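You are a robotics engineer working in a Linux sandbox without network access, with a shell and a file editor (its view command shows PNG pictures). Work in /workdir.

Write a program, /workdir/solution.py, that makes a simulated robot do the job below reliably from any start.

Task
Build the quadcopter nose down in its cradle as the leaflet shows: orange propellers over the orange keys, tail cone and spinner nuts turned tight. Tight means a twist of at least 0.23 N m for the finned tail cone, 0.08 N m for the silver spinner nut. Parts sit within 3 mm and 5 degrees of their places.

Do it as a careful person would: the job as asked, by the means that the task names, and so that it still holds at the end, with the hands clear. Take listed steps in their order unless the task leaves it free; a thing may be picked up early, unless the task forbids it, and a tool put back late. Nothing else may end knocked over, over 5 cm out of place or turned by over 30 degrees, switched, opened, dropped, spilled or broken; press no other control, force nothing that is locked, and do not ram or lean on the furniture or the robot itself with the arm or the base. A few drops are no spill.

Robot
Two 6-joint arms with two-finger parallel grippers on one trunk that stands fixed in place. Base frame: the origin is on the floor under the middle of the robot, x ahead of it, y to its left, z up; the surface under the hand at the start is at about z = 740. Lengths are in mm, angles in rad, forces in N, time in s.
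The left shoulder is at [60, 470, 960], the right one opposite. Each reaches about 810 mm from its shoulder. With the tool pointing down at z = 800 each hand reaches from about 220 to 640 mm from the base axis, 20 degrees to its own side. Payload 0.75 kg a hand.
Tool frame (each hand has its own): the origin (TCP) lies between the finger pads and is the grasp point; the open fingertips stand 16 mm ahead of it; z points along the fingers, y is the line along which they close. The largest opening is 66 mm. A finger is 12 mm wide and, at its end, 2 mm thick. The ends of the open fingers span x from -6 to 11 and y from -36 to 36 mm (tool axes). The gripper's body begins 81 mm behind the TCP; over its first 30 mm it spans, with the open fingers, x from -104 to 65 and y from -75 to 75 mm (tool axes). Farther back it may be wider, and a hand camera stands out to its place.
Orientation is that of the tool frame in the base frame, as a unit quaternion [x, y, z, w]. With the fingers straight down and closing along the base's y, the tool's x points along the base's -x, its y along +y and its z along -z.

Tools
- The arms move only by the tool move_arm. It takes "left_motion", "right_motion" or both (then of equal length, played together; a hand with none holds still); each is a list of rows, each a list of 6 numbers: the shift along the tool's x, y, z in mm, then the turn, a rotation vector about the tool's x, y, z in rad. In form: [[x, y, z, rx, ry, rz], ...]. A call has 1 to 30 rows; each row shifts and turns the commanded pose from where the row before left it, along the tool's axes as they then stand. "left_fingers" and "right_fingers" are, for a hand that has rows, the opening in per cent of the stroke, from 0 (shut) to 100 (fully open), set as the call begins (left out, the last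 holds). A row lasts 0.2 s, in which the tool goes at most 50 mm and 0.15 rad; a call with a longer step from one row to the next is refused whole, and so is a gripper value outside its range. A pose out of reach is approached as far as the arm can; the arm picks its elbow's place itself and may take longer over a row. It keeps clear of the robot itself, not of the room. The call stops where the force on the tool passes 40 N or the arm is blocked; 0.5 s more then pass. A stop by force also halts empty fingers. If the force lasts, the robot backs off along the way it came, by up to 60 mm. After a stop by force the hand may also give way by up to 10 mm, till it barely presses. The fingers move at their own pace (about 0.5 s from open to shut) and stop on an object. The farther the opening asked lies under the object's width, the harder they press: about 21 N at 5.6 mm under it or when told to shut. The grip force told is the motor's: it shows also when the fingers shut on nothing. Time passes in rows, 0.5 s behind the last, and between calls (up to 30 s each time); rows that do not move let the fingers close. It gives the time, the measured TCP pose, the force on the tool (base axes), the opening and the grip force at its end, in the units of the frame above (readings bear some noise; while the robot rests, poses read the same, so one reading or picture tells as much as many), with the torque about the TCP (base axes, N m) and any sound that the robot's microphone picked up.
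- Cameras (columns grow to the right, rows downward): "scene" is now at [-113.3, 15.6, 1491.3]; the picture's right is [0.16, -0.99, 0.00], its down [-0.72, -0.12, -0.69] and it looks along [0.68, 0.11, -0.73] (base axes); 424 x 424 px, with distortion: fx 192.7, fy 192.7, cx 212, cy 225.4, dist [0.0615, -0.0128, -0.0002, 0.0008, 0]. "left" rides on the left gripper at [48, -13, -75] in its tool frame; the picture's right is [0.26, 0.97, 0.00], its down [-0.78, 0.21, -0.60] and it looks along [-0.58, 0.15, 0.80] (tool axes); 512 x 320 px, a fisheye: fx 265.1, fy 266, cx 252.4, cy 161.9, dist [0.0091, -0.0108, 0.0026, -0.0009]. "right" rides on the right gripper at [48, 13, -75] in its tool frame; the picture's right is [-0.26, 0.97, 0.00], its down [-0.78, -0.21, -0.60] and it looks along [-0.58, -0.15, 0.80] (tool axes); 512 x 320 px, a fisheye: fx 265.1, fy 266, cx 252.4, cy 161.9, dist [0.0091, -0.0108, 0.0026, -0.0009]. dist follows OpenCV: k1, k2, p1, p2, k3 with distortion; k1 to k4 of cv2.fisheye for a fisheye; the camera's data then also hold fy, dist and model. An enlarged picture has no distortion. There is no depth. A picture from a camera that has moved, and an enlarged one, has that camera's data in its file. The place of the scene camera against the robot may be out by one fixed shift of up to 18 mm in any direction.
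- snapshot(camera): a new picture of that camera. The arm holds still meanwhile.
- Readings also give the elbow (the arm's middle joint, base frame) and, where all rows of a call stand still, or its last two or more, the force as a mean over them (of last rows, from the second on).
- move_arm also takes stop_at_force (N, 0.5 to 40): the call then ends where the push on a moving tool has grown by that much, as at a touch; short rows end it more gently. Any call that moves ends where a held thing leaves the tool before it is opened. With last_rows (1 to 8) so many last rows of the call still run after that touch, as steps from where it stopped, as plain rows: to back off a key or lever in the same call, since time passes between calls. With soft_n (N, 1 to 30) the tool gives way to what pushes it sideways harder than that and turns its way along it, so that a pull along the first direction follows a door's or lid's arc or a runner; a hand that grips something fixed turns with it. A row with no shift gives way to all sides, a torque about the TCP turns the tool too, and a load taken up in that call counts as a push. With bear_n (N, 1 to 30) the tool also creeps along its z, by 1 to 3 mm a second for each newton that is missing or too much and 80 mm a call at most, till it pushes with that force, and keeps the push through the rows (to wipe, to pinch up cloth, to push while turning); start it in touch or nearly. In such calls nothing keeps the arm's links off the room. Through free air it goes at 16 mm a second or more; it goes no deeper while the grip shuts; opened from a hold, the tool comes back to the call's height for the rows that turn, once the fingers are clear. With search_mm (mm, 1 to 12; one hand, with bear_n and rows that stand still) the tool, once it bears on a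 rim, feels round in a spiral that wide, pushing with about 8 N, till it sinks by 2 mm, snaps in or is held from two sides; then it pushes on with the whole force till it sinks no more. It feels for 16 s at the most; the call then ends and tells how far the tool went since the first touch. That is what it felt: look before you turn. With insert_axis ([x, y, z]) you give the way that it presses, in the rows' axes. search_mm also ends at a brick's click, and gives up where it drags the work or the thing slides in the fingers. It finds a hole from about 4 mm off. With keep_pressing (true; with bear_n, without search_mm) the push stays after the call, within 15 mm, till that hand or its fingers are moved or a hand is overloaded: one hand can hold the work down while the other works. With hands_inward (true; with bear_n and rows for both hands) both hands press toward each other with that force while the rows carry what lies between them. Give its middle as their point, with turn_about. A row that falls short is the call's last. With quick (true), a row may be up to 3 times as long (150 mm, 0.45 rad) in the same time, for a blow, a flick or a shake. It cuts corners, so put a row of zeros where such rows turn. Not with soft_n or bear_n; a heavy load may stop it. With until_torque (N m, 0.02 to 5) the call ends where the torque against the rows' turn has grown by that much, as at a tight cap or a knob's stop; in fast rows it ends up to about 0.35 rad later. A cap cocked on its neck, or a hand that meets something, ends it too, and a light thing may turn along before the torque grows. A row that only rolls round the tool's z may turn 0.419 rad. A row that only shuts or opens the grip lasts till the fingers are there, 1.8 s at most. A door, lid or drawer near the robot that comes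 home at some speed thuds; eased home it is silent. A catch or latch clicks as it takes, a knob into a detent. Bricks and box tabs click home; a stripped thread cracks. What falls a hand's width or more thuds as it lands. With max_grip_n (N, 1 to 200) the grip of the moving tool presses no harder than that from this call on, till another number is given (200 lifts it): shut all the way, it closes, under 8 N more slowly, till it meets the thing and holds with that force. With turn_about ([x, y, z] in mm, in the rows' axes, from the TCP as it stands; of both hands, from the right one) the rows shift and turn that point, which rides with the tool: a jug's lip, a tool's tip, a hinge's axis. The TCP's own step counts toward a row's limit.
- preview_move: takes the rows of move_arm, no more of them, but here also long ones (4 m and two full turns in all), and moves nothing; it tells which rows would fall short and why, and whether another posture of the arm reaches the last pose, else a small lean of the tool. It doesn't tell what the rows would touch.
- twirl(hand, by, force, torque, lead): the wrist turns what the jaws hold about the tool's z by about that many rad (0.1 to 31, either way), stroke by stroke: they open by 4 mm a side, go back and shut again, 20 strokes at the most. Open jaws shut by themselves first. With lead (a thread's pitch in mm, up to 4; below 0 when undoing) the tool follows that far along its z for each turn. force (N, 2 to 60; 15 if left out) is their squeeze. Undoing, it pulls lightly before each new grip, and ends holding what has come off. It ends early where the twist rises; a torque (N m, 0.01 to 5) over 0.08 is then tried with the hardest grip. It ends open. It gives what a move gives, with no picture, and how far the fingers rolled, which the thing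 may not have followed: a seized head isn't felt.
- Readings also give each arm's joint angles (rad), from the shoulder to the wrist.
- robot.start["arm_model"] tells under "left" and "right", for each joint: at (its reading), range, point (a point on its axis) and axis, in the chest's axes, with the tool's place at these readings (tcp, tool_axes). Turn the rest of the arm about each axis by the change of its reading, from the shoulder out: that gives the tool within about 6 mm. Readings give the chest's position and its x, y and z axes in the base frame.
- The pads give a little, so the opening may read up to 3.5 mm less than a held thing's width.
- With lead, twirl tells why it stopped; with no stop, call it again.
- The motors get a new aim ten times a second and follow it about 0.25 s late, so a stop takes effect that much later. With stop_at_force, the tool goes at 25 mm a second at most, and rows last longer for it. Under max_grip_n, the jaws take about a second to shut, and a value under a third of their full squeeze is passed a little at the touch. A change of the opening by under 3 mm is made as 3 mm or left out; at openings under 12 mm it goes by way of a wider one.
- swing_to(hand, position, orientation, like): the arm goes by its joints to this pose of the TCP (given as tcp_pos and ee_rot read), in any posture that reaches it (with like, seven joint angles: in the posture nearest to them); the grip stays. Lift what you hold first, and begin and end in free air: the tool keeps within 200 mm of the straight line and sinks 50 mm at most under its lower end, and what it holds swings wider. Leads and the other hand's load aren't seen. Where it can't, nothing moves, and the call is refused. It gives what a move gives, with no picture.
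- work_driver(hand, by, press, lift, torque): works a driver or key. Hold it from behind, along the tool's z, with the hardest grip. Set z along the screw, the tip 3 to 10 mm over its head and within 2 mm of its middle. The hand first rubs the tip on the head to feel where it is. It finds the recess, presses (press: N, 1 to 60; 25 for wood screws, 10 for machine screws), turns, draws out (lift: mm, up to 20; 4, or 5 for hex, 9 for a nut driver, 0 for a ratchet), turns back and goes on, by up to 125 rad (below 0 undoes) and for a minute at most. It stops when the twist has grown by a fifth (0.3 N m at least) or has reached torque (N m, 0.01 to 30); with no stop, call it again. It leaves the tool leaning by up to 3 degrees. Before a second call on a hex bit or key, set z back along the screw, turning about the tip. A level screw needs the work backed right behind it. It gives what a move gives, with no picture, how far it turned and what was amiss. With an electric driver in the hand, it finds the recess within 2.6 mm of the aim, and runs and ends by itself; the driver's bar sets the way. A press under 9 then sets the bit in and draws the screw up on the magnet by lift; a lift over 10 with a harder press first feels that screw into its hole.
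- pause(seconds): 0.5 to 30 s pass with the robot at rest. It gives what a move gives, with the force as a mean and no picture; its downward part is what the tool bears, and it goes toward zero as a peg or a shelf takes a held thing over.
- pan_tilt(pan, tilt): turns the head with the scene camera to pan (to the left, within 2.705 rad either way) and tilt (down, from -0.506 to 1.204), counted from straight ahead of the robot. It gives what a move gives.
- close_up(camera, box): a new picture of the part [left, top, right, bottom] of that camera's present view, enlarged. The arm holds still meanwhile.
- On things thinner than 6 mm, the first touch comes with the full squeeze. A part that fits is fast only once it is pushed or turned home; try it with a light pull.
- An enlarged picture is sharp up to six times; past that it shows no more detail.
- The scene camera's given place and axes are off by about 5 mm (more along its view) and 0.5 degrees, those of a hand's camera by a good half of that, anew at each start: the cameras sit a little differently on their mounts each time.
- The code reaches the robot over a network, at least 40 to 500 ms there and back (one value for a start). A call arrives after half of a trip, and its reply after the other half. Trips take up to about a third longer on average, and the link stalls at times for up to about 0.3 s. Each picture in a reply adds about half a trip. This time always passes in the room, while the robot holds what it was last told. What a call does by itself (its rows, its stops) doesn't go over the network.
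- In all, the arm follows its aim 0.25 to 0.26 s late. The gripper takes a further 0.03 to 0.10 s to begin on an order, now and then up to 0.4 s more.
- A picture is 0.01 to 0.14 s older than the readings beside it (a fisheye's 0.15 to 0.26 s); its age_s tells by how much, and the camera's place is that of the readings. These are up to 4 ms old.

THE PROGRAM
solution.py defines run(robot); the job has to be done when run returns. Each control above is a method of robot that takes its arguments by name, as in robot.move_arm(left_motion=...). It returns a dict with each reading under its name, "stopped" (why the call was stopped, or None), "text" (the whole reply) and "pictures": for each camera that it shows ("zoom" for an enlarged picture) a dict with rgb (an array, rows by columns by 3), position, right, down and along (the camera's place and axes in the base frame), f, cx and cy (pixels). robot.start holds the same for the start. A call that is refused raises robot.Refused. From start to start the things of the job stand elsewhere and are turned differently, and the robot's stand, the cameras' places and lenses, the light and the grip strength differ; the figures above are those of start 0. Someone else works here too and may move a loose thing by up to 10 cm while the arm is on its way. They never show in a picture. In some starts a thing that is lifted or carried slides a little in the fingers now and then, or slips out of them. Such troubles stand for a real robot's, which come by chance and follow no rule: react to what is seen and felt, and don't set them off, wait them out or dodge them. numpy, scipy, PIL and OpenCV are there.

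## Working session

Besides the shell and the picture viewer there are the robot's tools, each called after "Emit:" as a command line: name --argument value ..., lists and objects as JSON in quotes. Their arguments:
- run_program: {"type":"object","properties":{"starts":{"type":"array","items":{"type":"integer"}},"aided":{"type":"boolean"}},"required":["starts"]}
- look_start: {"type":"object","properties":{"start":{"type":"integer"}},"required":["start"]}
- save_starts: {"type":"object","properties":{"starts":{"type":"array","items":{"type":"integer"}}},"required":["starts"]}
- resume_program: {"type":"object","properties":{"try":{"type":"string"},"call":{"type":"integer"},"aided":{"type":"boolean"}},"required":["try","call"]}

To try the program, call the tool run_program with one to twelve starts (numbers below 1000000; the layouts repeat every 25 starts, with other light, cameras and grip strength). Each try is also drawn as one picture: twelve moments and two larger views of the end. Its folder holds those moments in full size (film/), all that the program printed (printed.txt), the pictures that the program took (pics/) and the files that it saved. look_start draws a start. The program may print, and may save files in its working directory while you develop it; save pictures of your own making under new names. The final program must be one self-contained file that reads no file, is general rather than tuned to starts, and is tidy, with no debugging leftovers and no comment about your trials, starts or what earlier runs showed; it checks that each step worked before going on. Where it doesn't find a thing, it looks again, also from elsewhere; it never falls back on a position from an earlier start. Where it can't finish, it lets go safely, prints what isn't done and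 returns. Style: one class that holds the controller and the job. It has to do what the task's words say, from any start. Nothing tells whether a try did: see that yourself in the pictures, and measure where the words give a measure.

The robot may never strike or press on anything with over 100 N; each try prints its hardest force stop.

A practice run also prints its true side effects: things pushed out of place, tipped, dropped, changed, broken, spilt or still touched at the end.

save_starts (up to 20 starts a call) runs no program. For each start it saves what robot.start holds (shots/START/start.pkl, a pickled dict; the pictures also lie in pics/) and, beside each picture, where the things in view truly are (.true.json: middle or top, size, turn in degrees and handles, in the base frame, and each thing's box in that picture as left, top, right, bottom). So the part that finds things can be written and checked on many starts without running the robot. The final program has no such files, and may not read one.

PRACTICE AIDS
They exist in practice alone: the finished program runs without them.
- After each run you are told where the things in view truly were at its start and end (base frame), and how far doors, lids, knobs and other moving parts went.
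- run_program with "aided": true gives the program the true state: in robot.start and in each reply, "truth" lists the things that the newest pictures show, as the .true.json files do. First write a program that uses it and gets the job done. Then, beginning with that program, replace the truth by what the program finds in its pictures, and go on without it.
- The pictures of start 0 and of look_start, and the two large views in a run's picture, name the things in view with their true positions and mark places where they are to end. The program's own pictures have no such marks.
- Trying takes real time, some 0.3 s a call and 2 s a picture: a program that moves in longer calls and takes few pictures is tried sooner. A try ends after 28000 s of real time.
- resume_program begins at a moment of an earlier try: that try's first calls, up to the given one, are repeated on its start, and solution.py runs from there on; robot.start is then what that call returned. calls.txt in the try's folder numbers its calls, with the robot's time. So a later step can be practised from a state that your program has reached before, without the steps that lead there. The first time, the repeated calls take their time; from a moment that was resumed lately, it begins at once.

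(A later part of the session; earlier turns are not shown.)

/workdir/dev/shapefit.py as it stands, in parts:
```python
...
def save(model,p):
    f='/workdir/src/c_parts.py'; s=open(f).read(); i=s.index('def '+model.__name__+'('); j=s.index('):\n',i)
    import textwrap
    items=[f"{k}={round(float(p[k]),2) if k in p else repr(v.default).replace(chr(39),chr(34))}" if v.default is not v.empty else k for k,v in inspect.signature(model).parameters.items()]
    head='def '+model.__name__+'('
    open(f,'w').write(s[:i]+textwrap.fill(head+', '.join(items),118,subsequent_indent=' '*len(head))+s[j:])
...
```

View /workdir/runs/059_start215/film.png

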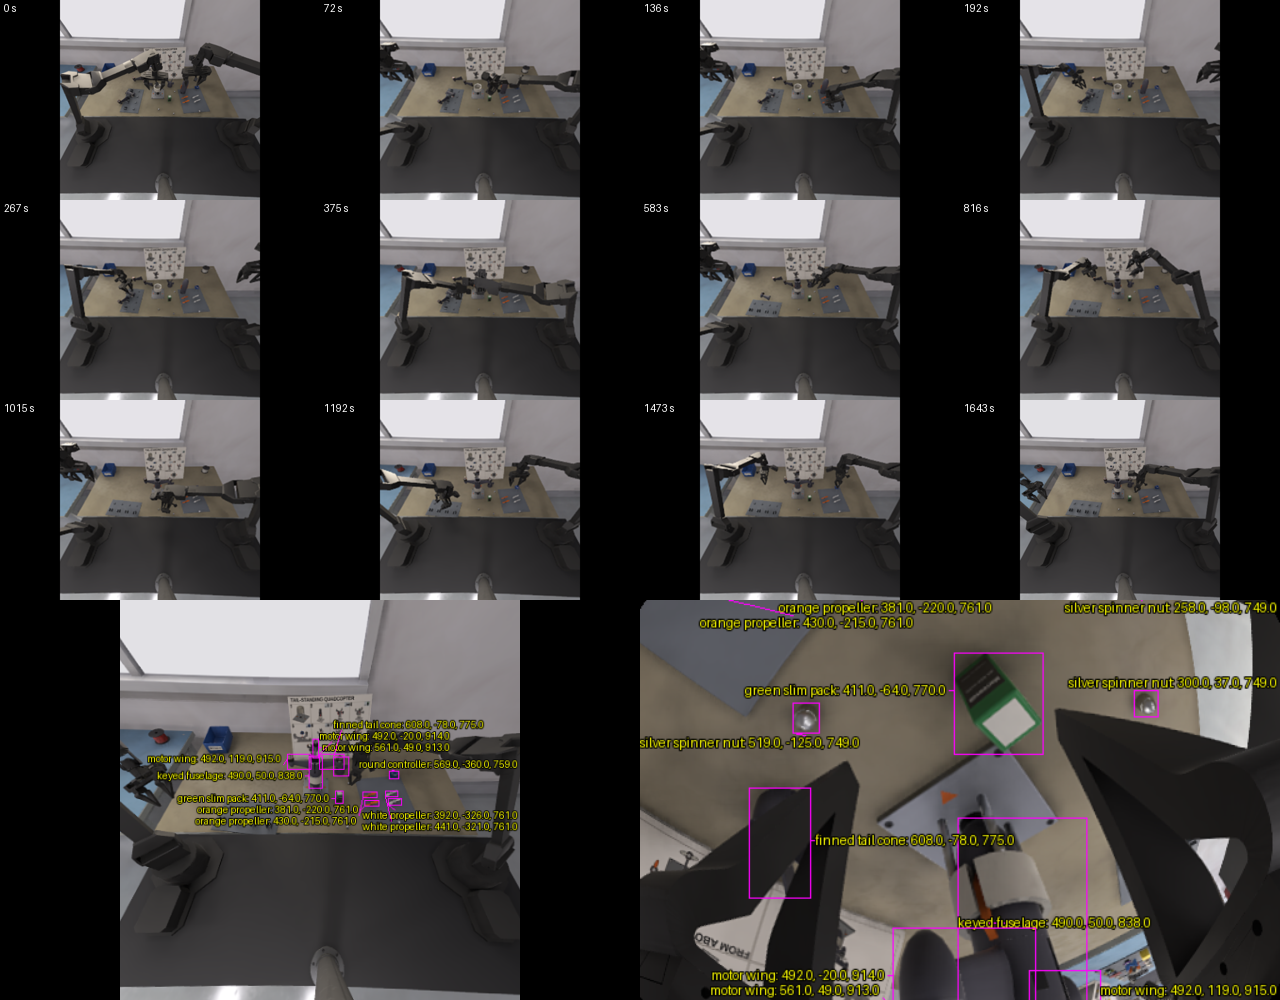

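```bash
cd /workdir; grep -v "TEXT\|oriented" runs/061_start215/log.txt | awk '/SEAT 10/,/pick_for wing \[4.46/' | tail -70 | cut -c1-170; ls runs/061_start215/pics | tail -50 | tr '\n' ' '
```

```text
353_zoom.json 353_zoom.png 355_zoom.json 355_zoom.png 356_zoom.json 356_zoom.png 358_zoom.json 358_zoom.png 359_zoom.json 359_zoom.png 360_zoom.json 360_zoom.png 361_zoom.json 361_zoom.png 362_zoom.json 362_zoom.png 369_zoom.json 369_zoom.png 370_zoom.json 370_zoom.png 371_zoom.json 371_zoom.png 372_zoom.json 372_zoom.png 373_zoom.json 373_zoom.png 386_zoom.json 386_zoom.png 387_zoom.json 387_zoom.png 388_zoom.json 388_zoom.png 389_zoom.json 389_zoom.png 390_zoom.json 390_zoom.png 391_zoom.json 391_zoom.png 397_zoom.json 397_zoom.png 398_zoom.json 398_zoom.png 401_zoom.json 401_zoom.png 402_zoom.json 402_zoom.png 404_zoom.json 404_zoom.png 405_zoom.json 405_zoom.png 
```

```bash
cd /workdir; grep -v "TEXT\|oriented" runs/061_start215/log.txt | grep -n "SEAT\|gauge\|lined\|sunk\|SETBACK\|grip\|draw_out\|CHECK" | head -50| cut -c1-170; cat runs/061_start215/solution.py; ls runs/060* 
```

```text
1:[388s cpu1 c280] SEAT 7 wing [491.04 -53.04 924.42]
6:[405s cpu5 c288] grip wing width 50.2 49.1 [ 0.81 -0.62  1.87 -0.09 -0.03  0.  ]
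14:[426s cpu7 c302] grip wing width 28.8 28.9 [-0.71  0.89 -0.14  0.31 -0.15 -0.25]
27:[448s cpu9 c319] lined wing [-0.72 -1.38 57.86] rot [-0.08 -0.6   0.17] [0.1, 0.1, 0.5] 28.9
41:[458s cpu11 c336] sunk wing [ 0.17 -0.26 43.84] rot [0.12 0.15 0.02] [0.7, 0.7, 1.3] 28.9
49:[471s cpu12 c353] sunk wing [0.27 8.02 0.02] rot [8.55 0.61 0.08] [-3.1, -3.9, 5.1] 28.9
50:[473s cpu12 c354]    draw_out 3.0890678704409242 [20. -0. 45.]
57:[492s cpu14 c366] gauge True wing [-1.02 -0.38  0.4 ] rot [-0.02  0.92  0.19]
58:[492s cpu14 c366] SETBACK AttributeError("Can't get local object 'run.<locals>.<lambda>'") checkpoint:86 < install:81 < advance:2856
86:    s.say('SETBACK',repr(error),' < '.join(f'{f.name}:{f.lineno}' for f in traceback.extract_tb(error.__traceback__)[:0:-1])); s.ntr=getattr(s,'ntr',0)+1; s.checkpoint
import sys; sys.path.insert(0,'/workdir/dev')
from harness import *
@guarded
def run(robot,box):
    b=Dev.resume(robot,'/workdir/runs/060_start215/ck_s2.pkl'); box.append(b); b.in_row=5; b.ntr=0; b.most=8; b.limit=b.now+1500
    if 0: b.setbacks=1; b.recover()
    w=min(b.named('wing'),key=lambda t:np.linalg.norm(b.middle(t)-(472,331,758))); b.choose=lambda seat: w; b.attempt(b.advance)
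calls.txt
ck_s1.pkl
ck_s2.pkl
film
film.png
fits
log.pkl
log.txt
moves.pkl
pics
printed.txt
solution.py
```

```bash
cd /workdir; grep -v "TEXT\|oriented" runs/060_start215/log.txt | awk '/SEAT 10/,0' | cut -c1-170 | tail -75; cat runs/060_start215/solution.py
```

```text
[276s cpu14 c194] SEAT 10 wing [595.9   50.26 922.94]
[281s cpu16 c196]   fit 88 left wing q0.73 n400 d1.4/-0.3 r1.2
[287s cpu16 c198]   fit 89 left wing q0.77 n400 d2.1/0.4 r0.8
[293s cpu17 c200]   fit 90 left wing q0.80 n400 d1.6/0.9 r0.5
[298s cpu17 c202]   fit 91 left wing q0.76 n400 d0.6/0.4 r0.4
[298s cpu17 c202] pick_for wing [0.63  inf] [0.72 2.28] [1.42  inf]
[302s cpu17 c204]   fit 92 left wing q0.76 n400 d0.0/-0.1 r0.3
[304s cpu18 c206]   fit 93 left wing q0.68 n400 d0.8/0.2 r0.1
[307s cpu18 c209] grip wing width 9.0 8.4 [ 0.15  0.25  0.9  -0.39 -0.03 -0.03]
[309s cpu18 c211]   fit 94 left wing q0.75 n400 d0.1/-0.2 r0.9
[309s cpu18 c211] fetch left 0.3747470388522282 False
[319s cpu18 c214]   fit 95 left wing q0.76 n400 d1.1/2.8 r0.8
[319s cpu18 c215]   fit 96 left fuselage q0.86 n128 d0.5/0.5 r0.5
[319s cpu19 c216]   fit 97 left wing q0.73 n400 d0.0/-0.0 r0.0
[319s cpu19 c217]   fit 98 right fuselage q0.83 n220 d1.3/0.3 r0.2
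[319s cpu19 c218]   fit 99 scene fuselage q0.90 n257 d0.5/1.3 r0.4
[324s cpu19 c220]   fit 100 right wing q0.74 n396 d2.2/-0.6 r0.4
[324s cpu19 c221]   fit 101 right fuselage q0.88 n400 d1.3/-0.1 r0.3
[330s cpu20 c223]   fit 102 right wing q0.69 n400 d1.9/-1.2 r0.3
[330s cpu20 c224]   fit 103 right fuselage q0.83 n400 d1.5/0.1 r0.0
[334s cpu20 c226]   fit 104 right wing q0.86 n314 d1.6/-1.3 r0.2
[334s cpu20 c227]   fit 105 right fuselage q0.82 n400 d1.1/0.8 r0.1
[342s cpu21 c230]   fit 106 right wing q0.74 n302 d1.0/-2.0 r0.3
[342s cpu21 c231]   fit 107 right fuselage q0.85 n400 d0.9/-0.3 r0.2
[342s cpu21 c231] lined wing [-4.71 -2.21 62.91] rot [-0.17  1.23 -0.06] [-1.7, 2.0, -0.6] 8.1
[344s cpu21 c233]   fit 108 left wing q0.73 n400 d0.1/0.3 r0.1
[344s cpu22 c234]   fit 109 left fuselage q0.86 n150 d0.6/0.0 r0.2
[344s cpu22 c235]   fit 110 right wing q0.66 n297 d0.3/-0.9 r0.1
[344s cpu22 c236]   fit 111 right fuselage q0.85 n400 d0.4/0.3 r0.1
[344s cpu22 c237]   fit 112 scene fuselage q0.93 n110 d0.2/1.0 r0.0
[346s cpu22 c238]    land wing [-0.11 -0.77 56.37] rot [0.07 0.41 0.06] [5.3, -6.0, 0.9] 8.1
[348s cpu22 c240]    land wing [ 0.77  0.42 52.88] rot [0.29 0.15 0.13] [6.8, -6.7, 0.5] 8.1
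[351s cpu22 c242]    land wing [-0.39  0.98 53.92] rot [ 0.01 -0.11 -0.1 ] [4.6, -5.1, -0.4] 8.1
[353s cpu22 c244]    land wing [-0.35  0.47 55.32] rot [ 0.15  0.16 -0.17] [6.3, -7.1, 1.4] 8.1
[356s cpu22 c247]    lower left -0.7 lag 0.0
[356s cpu22 c248]   fit 113 left wing q0.73 n400 d0.1/0.1 r0.1
[356s cpu22 c249]   fit 114 left fuselage q0.91 n136 d0.2/-0.0 r1.1
[356s cpu22 c250]   fit 115 right wing q0.76 n268 d0.5/-1.0 r0.2
[356s cpu23 c251]   fit 116 right fuselage q0.85 n400 d0.1/0.3 r0.4
[356s cpu23 c252]   fit 117 scene fuselage q0.94 n57 d0.2/0.6 r0.0
[356s cpu23 c252] sunk wing [-0.82  0.16 43.18] rot [ 0.11  1.02 -0.61] [6.8, -7.3, 0.0] 8.1
[368s cpu23 c261]    lower left 5.3 lag 7.1
[368s cpu23 c262]   fit 118 left wing q0.71 n400 d0.1/-0.1 r0.0
[368s cpu23 c263]   fit 119 left fuselage q0.88 n68 d0.1/-0.0 r0.8
[368s cpu23 c264]   fit 120 right wing q0.73 n43 d0.6/-0.0 r0.8
[368s cpu23 c265]   fit 121 right fuselage q0.86 n400 d0.2/0.2 r0.2
[368s cpu24 c266]   fit 122 scene fuselage q0.94 n37 d0.1/0.5 r0.0
[368s cpu24 c266] sunk wing [-0.48 -1.57  3.89] rot [-0.45  0.61 -0.24] [3.1, -3.1, 0.2] 8.1
[379s cpu24 c270]   fit 123 left wing q0.76 n389 d2.8/-0.4 r1.7
[379s cpu24 c271]   fit 124 left fuselage q0.84 n400 d1.1/-0.0 r0.9
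[382s cpu24 c273]   fit 125 right wing q0.73 n399 d2.3/-1.7 r0.2
[382s cpu25 c274]   fit 126 right fuselage q0.85 n400 d1.0/-0.7 r0.1
[385s cpu25 c276]   fit 127 left wing q0.73 n387 d2.1/-0.1 r0.5
[385s cpu25 c277]   fit 128 left fuselage q0.90 n400 d0.8/0.3 r0.1
[388s cpu26 c279]   fit 129 right wing q0.71 n370 d0.7/-1.5 r0.2
[388s cpu26 c280]   fit 130 right fuselage q0.80 n400 d0.6/-0.3 r0.1
[388s cpu26 c280] gauge True wing [-0.45  0.62  0.29] rot [0.15 0.71 0.06]
[388s cpu26 c280] CHECKPOINT s2 324 MB
import sys; sys.path.insert(0,'/workdir/dev')
from harness import *
@guarded
def run(robot,box):
    b=Dev.resume(robot,'/workdir/runs/059_start215/ck_t1.pkl'); box.append(b); b.in_row=5; b.ntr=0; b.most=8; b.limit=b.now+1500
    if 1: b.setbacks=1; b.recover()
    [t.__dict__.update(moves=0) for t in b.things]; b.attempt(b.advance); b.attempt(b.advance)
```

View /workdir/runs/060_start215/film.png

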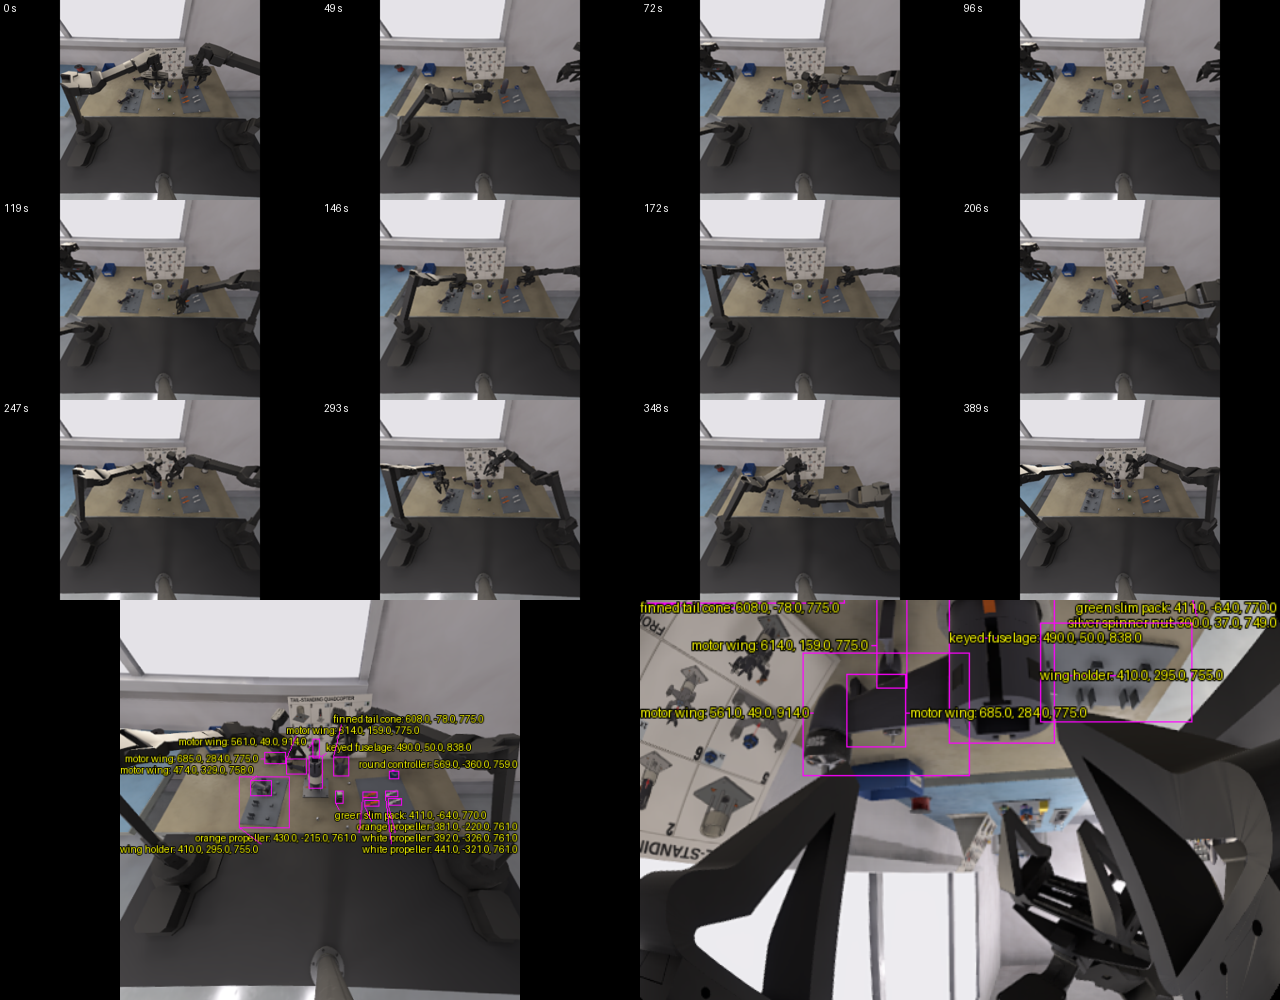

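```bash
cd /workdir/runs/061_start215; python3 -c "
from PIL import Image, ImageDraw
import glob
ns=[144,147,149,151,154,156,159,161,163,165,166,167,168,169,170,171]
W=Image.new('RGB',(1600,1400))
for i,n in enumerate(ns):
    im=Image.open(f'fits/{n}.jpg'); im.thumbnail((400,350)); ImageDraw.Draw(im).text((3,3),str(n),fill='yellow'); W.paste(im,((i%4)*400,(i//4)*350))
W.save('/workdir/v/m61.png')
"; cat /workdir/src/g_move.py /workdir/src/h_plan.py
```

```text
    # ---- moving

    def call(self, name, **arguments):
        reply = getattr(self.robot, name)(**arguments)
        self.take_readings(reply)
        return reply

    def aims(self, arm, q):
        """The joint angles that the robot has to be told for these true ones, but for friction."""
        read = q - self.error_slopes(arm, q) @ arm.errors
        return read - SAG * weight_torques(arm.hand, read)

    def anchor(self, arm, lost=False):
        """Makes the commanded pose a known one, where the arm stands."""
        q = self.aims(arm, self.joints(arm))
        T = forward(arm.hand, q)
        try:
            self.call("swing_to", hand=arm.hand, position=T[:3, 3].tolist(),
                      orientation=Rotation.from_matrix(T[:3, :3]).as_quat().tolist(), like=np.insert(q, 2, 0).tolist())
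        except self.robot.Refused:
            T = T if lost else arm.command
        arm.command = T

    def send(self, arm, aims, opening=None, **options):
        """Takes the commanded pose through these poses, one to a row."""
        rows = []
        for T in aims:
            for left in range(int(stride(gap(arm.command, T)) / 46) + 1, 0, -1):
                rows.append(gap(arm.command, T) / left)
                arm.command = arm.command @ step(rows[-1])
        if opening is not None:
            options[arm.hand + "_fingers"] = float(np.clip(100 * opening / STROKE, 0, 100))
        for first in range(0, len(rows), 30):
            motion = {arm.hand + "_motion": np.round(rows[first:first + 30], 9).tolist()}
            reply = self.call("move_arm", **motion, **options)
            if reply["stopped"]:
                self.anchor(arm, lost=True)
                raise Setback(f"the {arm.hand} arm was stopped: {reply['stopped']}")
        return reply

    def follow(self, arm, path, opening=None, free=True, **options):
        """Moves through true joint angles, one to a row, and aims beyond them by the joints' sag and friction.

        In free air it learns how far each joint's aim has to lead, either way, from the miss that shows at the tool."""
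        path = np.array(path)
        ways = np.clip(np.diff(path, axis=0, prepend=[self.joints(arm)]) / 0.0006, -1, 1)
        shares = np.stack([1 - ways, 1 + ways], 1) / 2
        aims = self.aims(arm, path) + (shares * arm.leads).sum(1)
        reply = self.send(arm, forward(arm.hand, aims), opening, **options)
        J = jacobian(arm.hand, path[-1], self.where(arm)[:3, 3]) * np.repeat((1, 200), 3)[:, None]
        miss = np.linalg.solve(J.T @ J + 40 ** 2 * np.eye(6), J.T @ J @ (path[-1] - self.joints(arm)))
        if free and np.abs(miss).max() > 0.02:
            self.anchor(arm)
            arm.leads -= arm.leads.mean(0) / 2
        elif free and aims[-1, 2] > STRETCHED:
            arm.leads += miss * (0.1 + 0.25 * shares[-1] * np.abs(ways[-1]))
            half = np.clip((arm.leads[1] - arm.leads[0]) / 2, 0.5 * FRICTION, 1.6 * FRICTION)
            arm.leads = np.clip(0.97 * arm.leads.mean(0), -0.012, 0.012) + [-half, half]
        return reply

    def nudge(self, arm, by, rows=2):
        """Shifts the aim by a vector of the base frame; rows that do not turn keep the tool best on its line."""
        self.send(arm, [pose(p=by * k / rows) @ arm.command for k in range(1, rows + 1)])

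    def set_fingers(self, arm, opening, **options):
        return self.call("move_arm", **{arm.hand + "_motion": [[0] * 6],
                                        arm.hand + "_fingers": float(np.clip(100 * opening / STROKE, 0, 100))}, **options)

    @staticmethod
    def strain(arm, q, give=0.0):
        """A cost for postures near the joints' limits; beyond them by more than `give` it is infinite."""
        read = q - arm.errors[:6]
        spare = np.minimum(read - LOWEST, HIGHEST - read)
        cost = np.clip(1 - spare / 0.3, 0, 1) ** 2 @ (1, 1, 2.5, 1, 1, 1) + np.abs(q) @ (0, 0, 0, 0.15, 0, 0.08)
        return np.where(spare.min(-1) > -give, cost, np.inf)

    def obstacles(self, arm=None, but=(), ghosts=()):
        """The skins of the things, but for some, and of the ghosts.

        For an arm, its load does not count, but the other arm does, also along the way that this has yet to go."""
        bodies = [(thing.shape, self.where(thing)) for thing in self.things if thing not in [*but, arm and arm.held]]
        for q in (None, *self.other(arm).way) if arm else ():
            bodies += self.bodies(self.other(arm), q)
        return gather([*bodies, *ghosts, (shape_of(stand_model), np.eye(4))])

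    def margin(self, arm):
        """The clearance for free moves, which is wider while the arm's errors are little known."""
        J = self.slopes(arm)[:3]
        return 14 + 2.5 * np.sqrt(np.linalg.eigvalsh(J @ self.P @ J.T)[-1])

    @staticmethod
    def clearance(arm, q, obstacles, enough, opening, load=None, floor=TABLE):
        """How far the gripper, the forearm and the load (shape, pose in the hand) stay from table and obstacles."""
        T, points, axes = chain(arm.hand, q)
        forearm = pose(np.stack([axes[:, 1], np.cross(SIDE[arm.hand] * axes[:, 3], axes[:, 1]),
                                 SIDE[arm.hand] * axes[:, 3]], 2), points[:, 2])
        bodies = [(fingers_shape(round(max(opening, 0))), T), (shape_of(palm_model, SIDE[arm.hand]), T),
                  (shape_of(link_model, 290, 38), forearm)] + ([(load[0], T @ load[1])] if load else [])
        bracket = apply(inv(forearm) @ T, (-88, 0, -135))
        out = np.where((bracket[:, 2] < 290) & (np.hypot(bracket[:, 0], bracket[:, 1]) < 80), -1.0, enough)
        for shape, poses in bodies:
            out = np.minimum(out, (poses[:, 2, :3] @ shape.corners.T).min(1) + poses[:, 2, 3] - floor)
        for shape, poses in bodies:
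            out[out > 0] = np.minimum(out[out > 0], room(shape, poses[out > 0], obstacles, enough))
        return out

    def apart(self, arm, q, postures, first=0):
        """Whether the robot, which goes by the angles that it is told, takes the arm to be clear of the other one's
        bodies, from the `first` on, in all those postures."""
        other = self.other(arm)
        bodies = [body for each in postures for body in self.bodies(other, self.aims(other, each))[first:]]
        return self.clearance(arm, self.aims(arm, q), gather(bodies), 22, STROKE, floor=0) >= 22

    @staticmethod
    def load(arm):
        return arm.held and (arm.held.shape, arm.held.pose)

    def route(self, arm, goal, opening, care):
        """A clear path of joint angles to the goal, by a road map whose roads are checked as they are needed."""
        obstacles, margin = self.obstacles(arm), care * self.margin(arm)
        clear = functools.partial(self.clearance, arm, obstacles=obstacles, enough=margin, opening=opening,
                                  load=self.load(arm))
        ends = np.array([self.joints(arm), goal])
        end_poses, end_room = forward(arm.hand, ends), clear(ends)

        def snag(a, b):
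            q = np.linspace(a, b, 4 + int(np.abs(b - a) @ (600, 600, 450, 200, 200, 110) / 14))
            away = cdist(forward(arm.hand, q)[:, :3, 3], end_poses[:, :3, 3])
            needed = np.minimum(margin, (np.minimum(end_room, margin) - 1.5 + 0.08 * away).min(1))
            for first in (2, 0, 1, 3):
                if (lack := needed[first::4] - clear(q[first::4])).max() > 0:
                    return q[first::4][lack.argmax()]
            return None

        if np.isinf(self.strain(arm, goal, GIVE)):
            return None
        if snag(*ends) is None:
            return ends
        raised = [shift(0, 0, up) @ T @ shift(0, 0, -back) for T in end_poses
                  for up, back in itertools.product((0, 40, 90, 160, 240), (0, 50, 110))]
        raised += [shift(*aside, up) @ T for T in end_poses for up, far in ((0, 45), (10, 100), (170, 100))
                   for aside in circle(far, 0, 8)[:, :2]]
        drawn_in = [q - (outward, back, -back / 2, 0, 0, 0) for q in ends
                    for outward, back in itertools.product((0.25, 0.6), (0, 0.35, 0.7))]
        between = ends[0] + self.rng.uniform(0, 1, (90, 1)) * (ends[1] - ends[0])
        stops = np.vstack([inverse(arm.hand, np.array(raised)), drawn_in,
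                           between + self.rng.normal(size=(90, 6)) * 0.3 - (0.1, 0.3, 0.2, 0, 0, 0)])
        stops = stops[np.isfinite(self.strain(arm, stops))]
        stops = np.vstack([ends, stops[clear(stops) >= min(margin, end_room.min() + 5)]])
        scale, checked = np.array([3, 3, 2, 1, 1, 0.7]), set()
        spans = cdist(stops * scale, stops * scale) + 1e-6
        lengths = spans ** 1.1 + 0.25
        for _ in range(round(100 / care)):
            before, way = dijkstra(lengths, indices=1, return_predecessors=True)[1], [0]
            while way[-1] > 1 or len(way) == 1:
                way.append(before[way[-1]])
            if way[-1] < 0:
                return None
            for a, b in zip(way, way[1:]):
                if (a, b) not in checked and (q := snag(stops[a], stops[b])) is not None:
                    squares = np.square((stops - q) * scale).sum(1)[:, None]
                    along = (squares - squares.T + spans ** 2) / (2 * spans)
                    passing = squares - along ** 2 + (along - along.clip(0, spans)) ** 2
                    lengths += 0.5 * np.exp(-passing / 0.15) * (lengths > 0)      # roads that pass near by are suspect
                    lengths[a, b] = lengths[b, a] = 0
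                    break
                checked.add((a, b))
            else:
                return stops[way]
        return None

    def travel(self, arm, goal, opening=None, care=1.0):
        """Goes to a posture through free air, gently at the ends and corners. Tells whether there was a way."""
        corners = self.route(arm, goal, max(arm.opening, opening or 0), care)
        if corners is None:
            return False
        path = []
        for a, b in zip(corners, corners[1:]):
            poses = forward(arm.hand, np.linspace(a, b, 9))
            length = max(sum(stride(gap(A, B)) for A, B in zip(poses, poses[1:])), 230 * np.abs(b - a).max())
            path.extend(a + (b - a) * eased(length / 38)[:, None])
        self.follow(arm, path, opening)
        return True

    def slide(self, arm, T, speed=8.0, **options):
        """Takes the tool straight to a pose, by so many mm a row."""
        start = self.where(arm)
        v = gap(start, T)
        shares = np.linspace(0, 1, 2 + int(stride(v) / speed))[1:]
        path = inverse(arm.hand, np.array([start @ step(v * share) for share in shares]) @ inv(arm.pose))
        if np.linalg.norm(v[3:]) > 0.45 or np.isinf(self.strain(arm, path, GIVE + 0.03)).any():
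            raise Setback(f"the {arm.hand} arm does not reach")
        return self.follow(arm, path, **options)

    def settle(self, arm, T, point, within):
        """Corrects the tool's pose till a point that rides with it stands, seen from above, where T puts it.

        Shoulder and elbow move in jerks, so small corrections are left to the other joints."""
        for left in range(3, -1, -1):
            q, now = self.joints(arm), self.where(arm)
            miss = np.r_[apply(T, point) - apply(now, point), rlog(T[:3, :3] @ now[:3, :3].T)]
            if np.hypot(*miss[:2]) < within and abs(miss[2]) < 1.2 + within and np.linalg.norm(miss[3:]) < 0.015 + 0.007 * within:
                return True
            weights = 1 / np.array([0.1, 0.1, 0.6, 0.008, 0.008, 0.008])
            J, best = jacobian(arm.hand, q, apply(now, point)) * weights[:, None], np.inf
            for moving in ([0, 3, 4, 5], [0, 1, 3, 4, 5], [0, 2, 3, 4, 5], [0, 1, 2, 3, 4, 5]):
                A = J[:, moving]
                turn = np.linalg.solve(A.T @ A + 1e4 * np.eye(len(moving)), A.T @ (miss * weights))
                cost = np.sum((A @ turn - miss * weights) ** 2) + 2.5 * len(moving)
                if cost < best:
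                    best, change = cost, np.eye(6)[:, moving] @ turn
            if left:
                self.follow(arm, [q + change])
        return False

    def park(self, arm):
        rest = inverse(arm.hand, aim((270, -430 * SIDE[arm.hand], 1120), (0.25, 0, -1), -X))
        if np.abs(self.joints(arm) - rest).max() > 0.15 and not any(self.travel(arm, rest, care=care) for care in CARES):
            raise Setback(f"the {arm.hand} arm finds no way to its rest")

    # ---- planning grasps

    @staticmethod
    def pivoting(kind, grasps, poses):
        """A cost for the torque about the closing line that the part's weight has at these poses of it."""
        lever = np.cross(grasps[..., :3, 1], KINDS[kind].weight - apply(grasps, (PAD_X, 0, 10)))
        return np.abs((lever * poses[..., 2, :3]).sum(-1)) / 25

    def hold_costs(self, arm, tools, widths, rise, obstacles, fine=5):
        """What it costs to close or open the fingers at these poses, to back off from them and to rise by `rise`.

        The `fine` is added where room or reach barely suffice."""
        heights = np.linspace(rise, 0, int(np.ceil(rise / 20)), endpoint=False)
        stations = inverse(arm.hand, np.array([*(tools @ shift(0, 0, -back) for back in (0, 20, 45)),
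                                               *(shift(0, 0, height) @ tools for height in heights)]))
        strains, widths = self.strain(arm, stations, GIVE), np.broadcast_to(widths, len(tools))
        barely = np.isinf(self.strain(arm, stations)).any(0)
        cost = 0.6 * strains[0] + 0.4 * strains.max(0) + np.interp(tools[:, 2, 2], (-1, 0, 1), (0, 0.6, 3.5))
        cost[np.abs(stations - stations[0]).max((0, 2)) > 1.2] = np.inf
        needs = (0.5, 3, 6, *(0.5 + heights / 15).clip(0, 4))
        for width, (q, needed) in itertools.product(np.unique(widths), zip(stations, needs)):
            i = np.flatnonzero(np.isfinite(cost) & (widths == width))
            if len(i):
                spare = self.clearance(arm, q[i], obstacles, 7, min(width + SPARE, STROKE))
                cost[i] += np.where(spare > needed / 2 - 1, 1.5 * (1 - spare / 7) ** 2, np.inf)
                barely[i] |= spare < needed
        return cost + fine * barely

    def options(self, thing, poses, obstacles, rise=LIFT, fine=5):
        """The costs (arms, poses, turns, grasps of a sector) of holding the part at each of the poses."""
        grasps, poses = grasps_of(thing.kind), poses[:, None, None]
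        tools = poses @ grasps.poses
        widths = np.broadcast_to(grasps.widths, tools.shape[:3]).ravel()
        costs = [self.hold_costs(arm, tools.reshape(-1, 4, 4), widths, rise, obstacles, fine) for arm in self.arms]
        return np.reshape(costs, (2, *tools.shape[:3])) + self.pivoting(thing.kind, grasps.poses, poses)

    def pick_costs(self, thing, obstacles=None, fine=5):
        """The costs (arms, turns, grasps of a sector) of picking the part up."""
        obstacles, grasps = self.obstacles(but=[thing]) if obstacles is None else obstacles, grasps_of(thing.kind)
        costs = self.options(thing, self.where(thing)[None], obstacles, fine=fine)[:, 0] + grasps.costs
        for width in np.unique(grasps.widths):      # the fingers may also shut on a neighbour
            i = np.isfinite(costs).any(0) & (grasps.widths == width)
            costs[:, i] += fine * (room(fingers_shape(round(width)), self.where(thing) @ grasps.poses[i], obstacles, 1) < 0)
        return costs

    def seat_costs(self, thing, seat, later):
        """The costs (arms, grasps of a sector) of fitting the part, given what each way round costs later on."""
        part, costs = KINDS[thing.kind], grasps_of(thing.kind).costs
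        poses = self.seat_pose(seat, part.drop) @ part.spins[:len(part.spins) // len(part.turns)]
        holds = self.options(thing, poses, self.obstacles(but=[thing]), part.stroke - part.drop + part.hover)
        return np.where(costs < LOOSE, (holds.min(2) + later[:len(poses), None]).min(1) + costs, np.inf)

    def free_places(self, thing, count, obstacles):
        """Poses in which the part would rest on the table or the tray, apart from all else and mostly between the arms,
        and their costs."""
        spots = self.ground(np.c_[self.rng.uniform(245, 600, 2000), self.rng.normal(0, 220, 2000)])
        part, reach = KINDS[thing.kind], thing.shape.radius
        around = np.vstack([obstacles[:, 0], self.obstacles(but=[thing])[:, 0]])
        around = around[around[:, 2] > TABLE + TRAY[2] + 3]
        level = np.all([self.ground(spots + aside)[:, 2] == spots[:, 2] for aside in circle(reach + 6, 0, 8)], axis=0)
        apart = cdist(spots[:, :2], around[:, :2]).min(1)
        spots = spots[level & (apart > reach + 22) & self.on_table(spots, reach + 30)][:count]
        rests, i = np.array([resting(thing.kind, down) for down in part.rests]), self.rng.choice(len(part.stable), len(spots))
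        return pose(rz(self.rng.uniform(0, 2 * np.pi, len(spots))), spots) @ rests[i], np.take(part.stable, i)

    def relay(self, thing, final, obstacles):
        """Places to put the part down in between, what the rest of the way costs from each, and what it costs from
        each grasp of each arm, given the `final` costs of these."""
        grasps = grasps_of(thing.kind)
        places, extra = self.free_places(thing, np.clip(25000 // grasps.poses[..., 0, 0].size, 40, 150), obstacles)
        holds = self.options(thing, places, obstacles).min(2)
        costs = np.minimum(final[::-1].min(1, keepdims=True) + 7, 25)
        for _ in range(2):
            onward = (holds + (np.minimum(final, costs) + grasps.costs)[:, None]).min((0, 2), initial=np.inf) + 2 + extra
            costs = (holds + onward[:, None]).min(1, initial=np.inf)
        return SimpleNamespace(places=places, onward=onward, costs=costs)

    def best_place(self, arm, relay, leans):
        """The cost and the pose of the best of the relay's places for the part, as the hand holds it.

        It is set down with the first of those turns of the tool that will do; one about x leaves room for the lower finger."""
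        thing, turns = arm.held, KINDS[arm.held.kind].turns
        level = (relay.places[:, None] @ turns).reshape(-1, 4, 4)
        for lean in leans if len(level) else ():
            poses = level @ inv(thing.pose) @ step(np.r_[0 * Y, lean]) @ thing.pose
            poses[:, 2, 3] += np.subtract(*(apply(T, thing.shape.corners)[..., 2].min(-1) for T in (level, poses)))
            poses[:, 2, 3] += 5 * abs(lean[0])
            costs = (self.hold_costs(arm, poses @ inv(thing.pose), round(arm.grip_width), LIFT, self.obstacles(but=[thing]), 1)
                     + np.repeat(relay.onward, len(turns)))
            if np.isfinite(costs.min()):
                return costs.min(), poses[costs.argmin()]
        return np.inf, None

    def exchange(self, giver, thing, first, width, costs):
        """The best handover from the grasp `first` to a grasp of the other hand, given those grasps' costs.

        Gives its cost, the giver's posture, and the new grasp's turn and number."""
        taker, grasps, best = self.other(giver), grasps_of(thing.kind), SimpleNamespace(cost=np.inf)
        turns, numbers = np.indices(grasps.poses.shape[:2]).reshape(2, -1)
        cost = (costs[numbers] + grasps.costs[numbers] + 1.5 * (1 + grasps.poses[turns, numbers, :3, 2] @ first[:3, 2])
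                + self.rng.uniform(0, 0.4 * self.setbacks, len(numbers)))
        i = np.argsort(cost + self.rng.uniform(0, 0.7, len(cost)))[:min(np.isfinite(cost).sum(), 300)]
        hand = gather([(shape, first @ shift(0, 0, -back)) for back in (0, 25)
                       for shape in (fingers_shape(round(width)), fingers_shape(round(min(width + SPARE, STROKE))),
                                     shape_of(palm_model, SIDE[giver.hand]))])
        for back, w in itertools.product((0, 25), np.unique(grasps.widths)):
            j = i[(grasps.widths[numbers[i]] == w) & np.isfinite(cost[i])]
            poses = grasps.poses[turns[j], numbers[j]] @ shift(0, 0, -back)
            spare = np.min([room(fingers_shape(round(opening)), poses, hand, 12) for opening in (w, min(w + SPARE, STROKE))]
                           + [room(shape_of(palm_model, SIDE[taker.hand]), poses, hand, 22) - 10], axis=0)
            cost[j] += np.where(spare > 4.5, (1 - spare / 12) ** 2, np.inf)
        i = i[np.argsort(cost[i])[:min(np.isfinite(cost[i]).sum(), 30)]]
        if not len(i):
            return best
        around, spots = self.obstacles(but=[thing]), self.rng.uniform((280, -170, 900), (480, 170, 1130), (5000, 3))
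        spots = spots[cdist(spots, around[around[:, 0, 2] > 800, 0]).min(1) > 90 + thing.shape.radius][:2500]
        places = pose(Rotation.random(len(spots), self.rng).as_matrix(), spots) @ pose(p=-thing.shape.middle)

        def costs_at(arm, grasp):
            q = inverse(arm.hand, np.array([places @ grasp, places @ grasp @ shift(0, 0, -70)]))
            return q.swapaxes(0, 1), np.where(np.abs(q[0] - q[1]).max(-1) < 0.9,
                                              self.strain(arm, q).max(0) + self.pivoting(thing.kind, grasp, places), np.inf)

        q1, cost1 = costs_at(giver, first)
        places, q1, cost1 = (a[np.isfinite(cost1)] for a in (places, q1, cost1 + 0.002 * (spots[:, 2] - 1000)))
        q2, cost2 = map(np.array, zip(*(costs_at(taker, grasps.poses[turns[k], numbers[k]]) for k in i)))
        total = cost[i, None] + cost1 + cost2
        k, p = np.unravel_index(np.argsort(total, axis=None)[:min(np.isfinite(total).sum(), 200)], total.shape)
        clear = np.min([self.clearance(arm, q[:, backed], around, 30, STROKE) for backed in (0, 1)
                        for arm, q in ((giver, q1[p]), (taker, q2[k, p]))], axis=0)
        for k, p in zip(k[clear >= 30][:15], p[clear >= 30]):
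            if all(self.clearance(arm, q, gather(self.bodies(self.other(arm), others[0])[2:]), 20, STROKE).min() >= 20
                   and self.apart(arm, q, others[:1], 2).all()
                   for arm, q, others in ((taker, q2[k, p], q1[p]), (giver, q1[p], q2[k, p]))):
                return SimpleNamespace(cost=total[k, p], posture=q1[p, 0], turn=turns[i[k]], number=numbers[i[k]])
        return best
```

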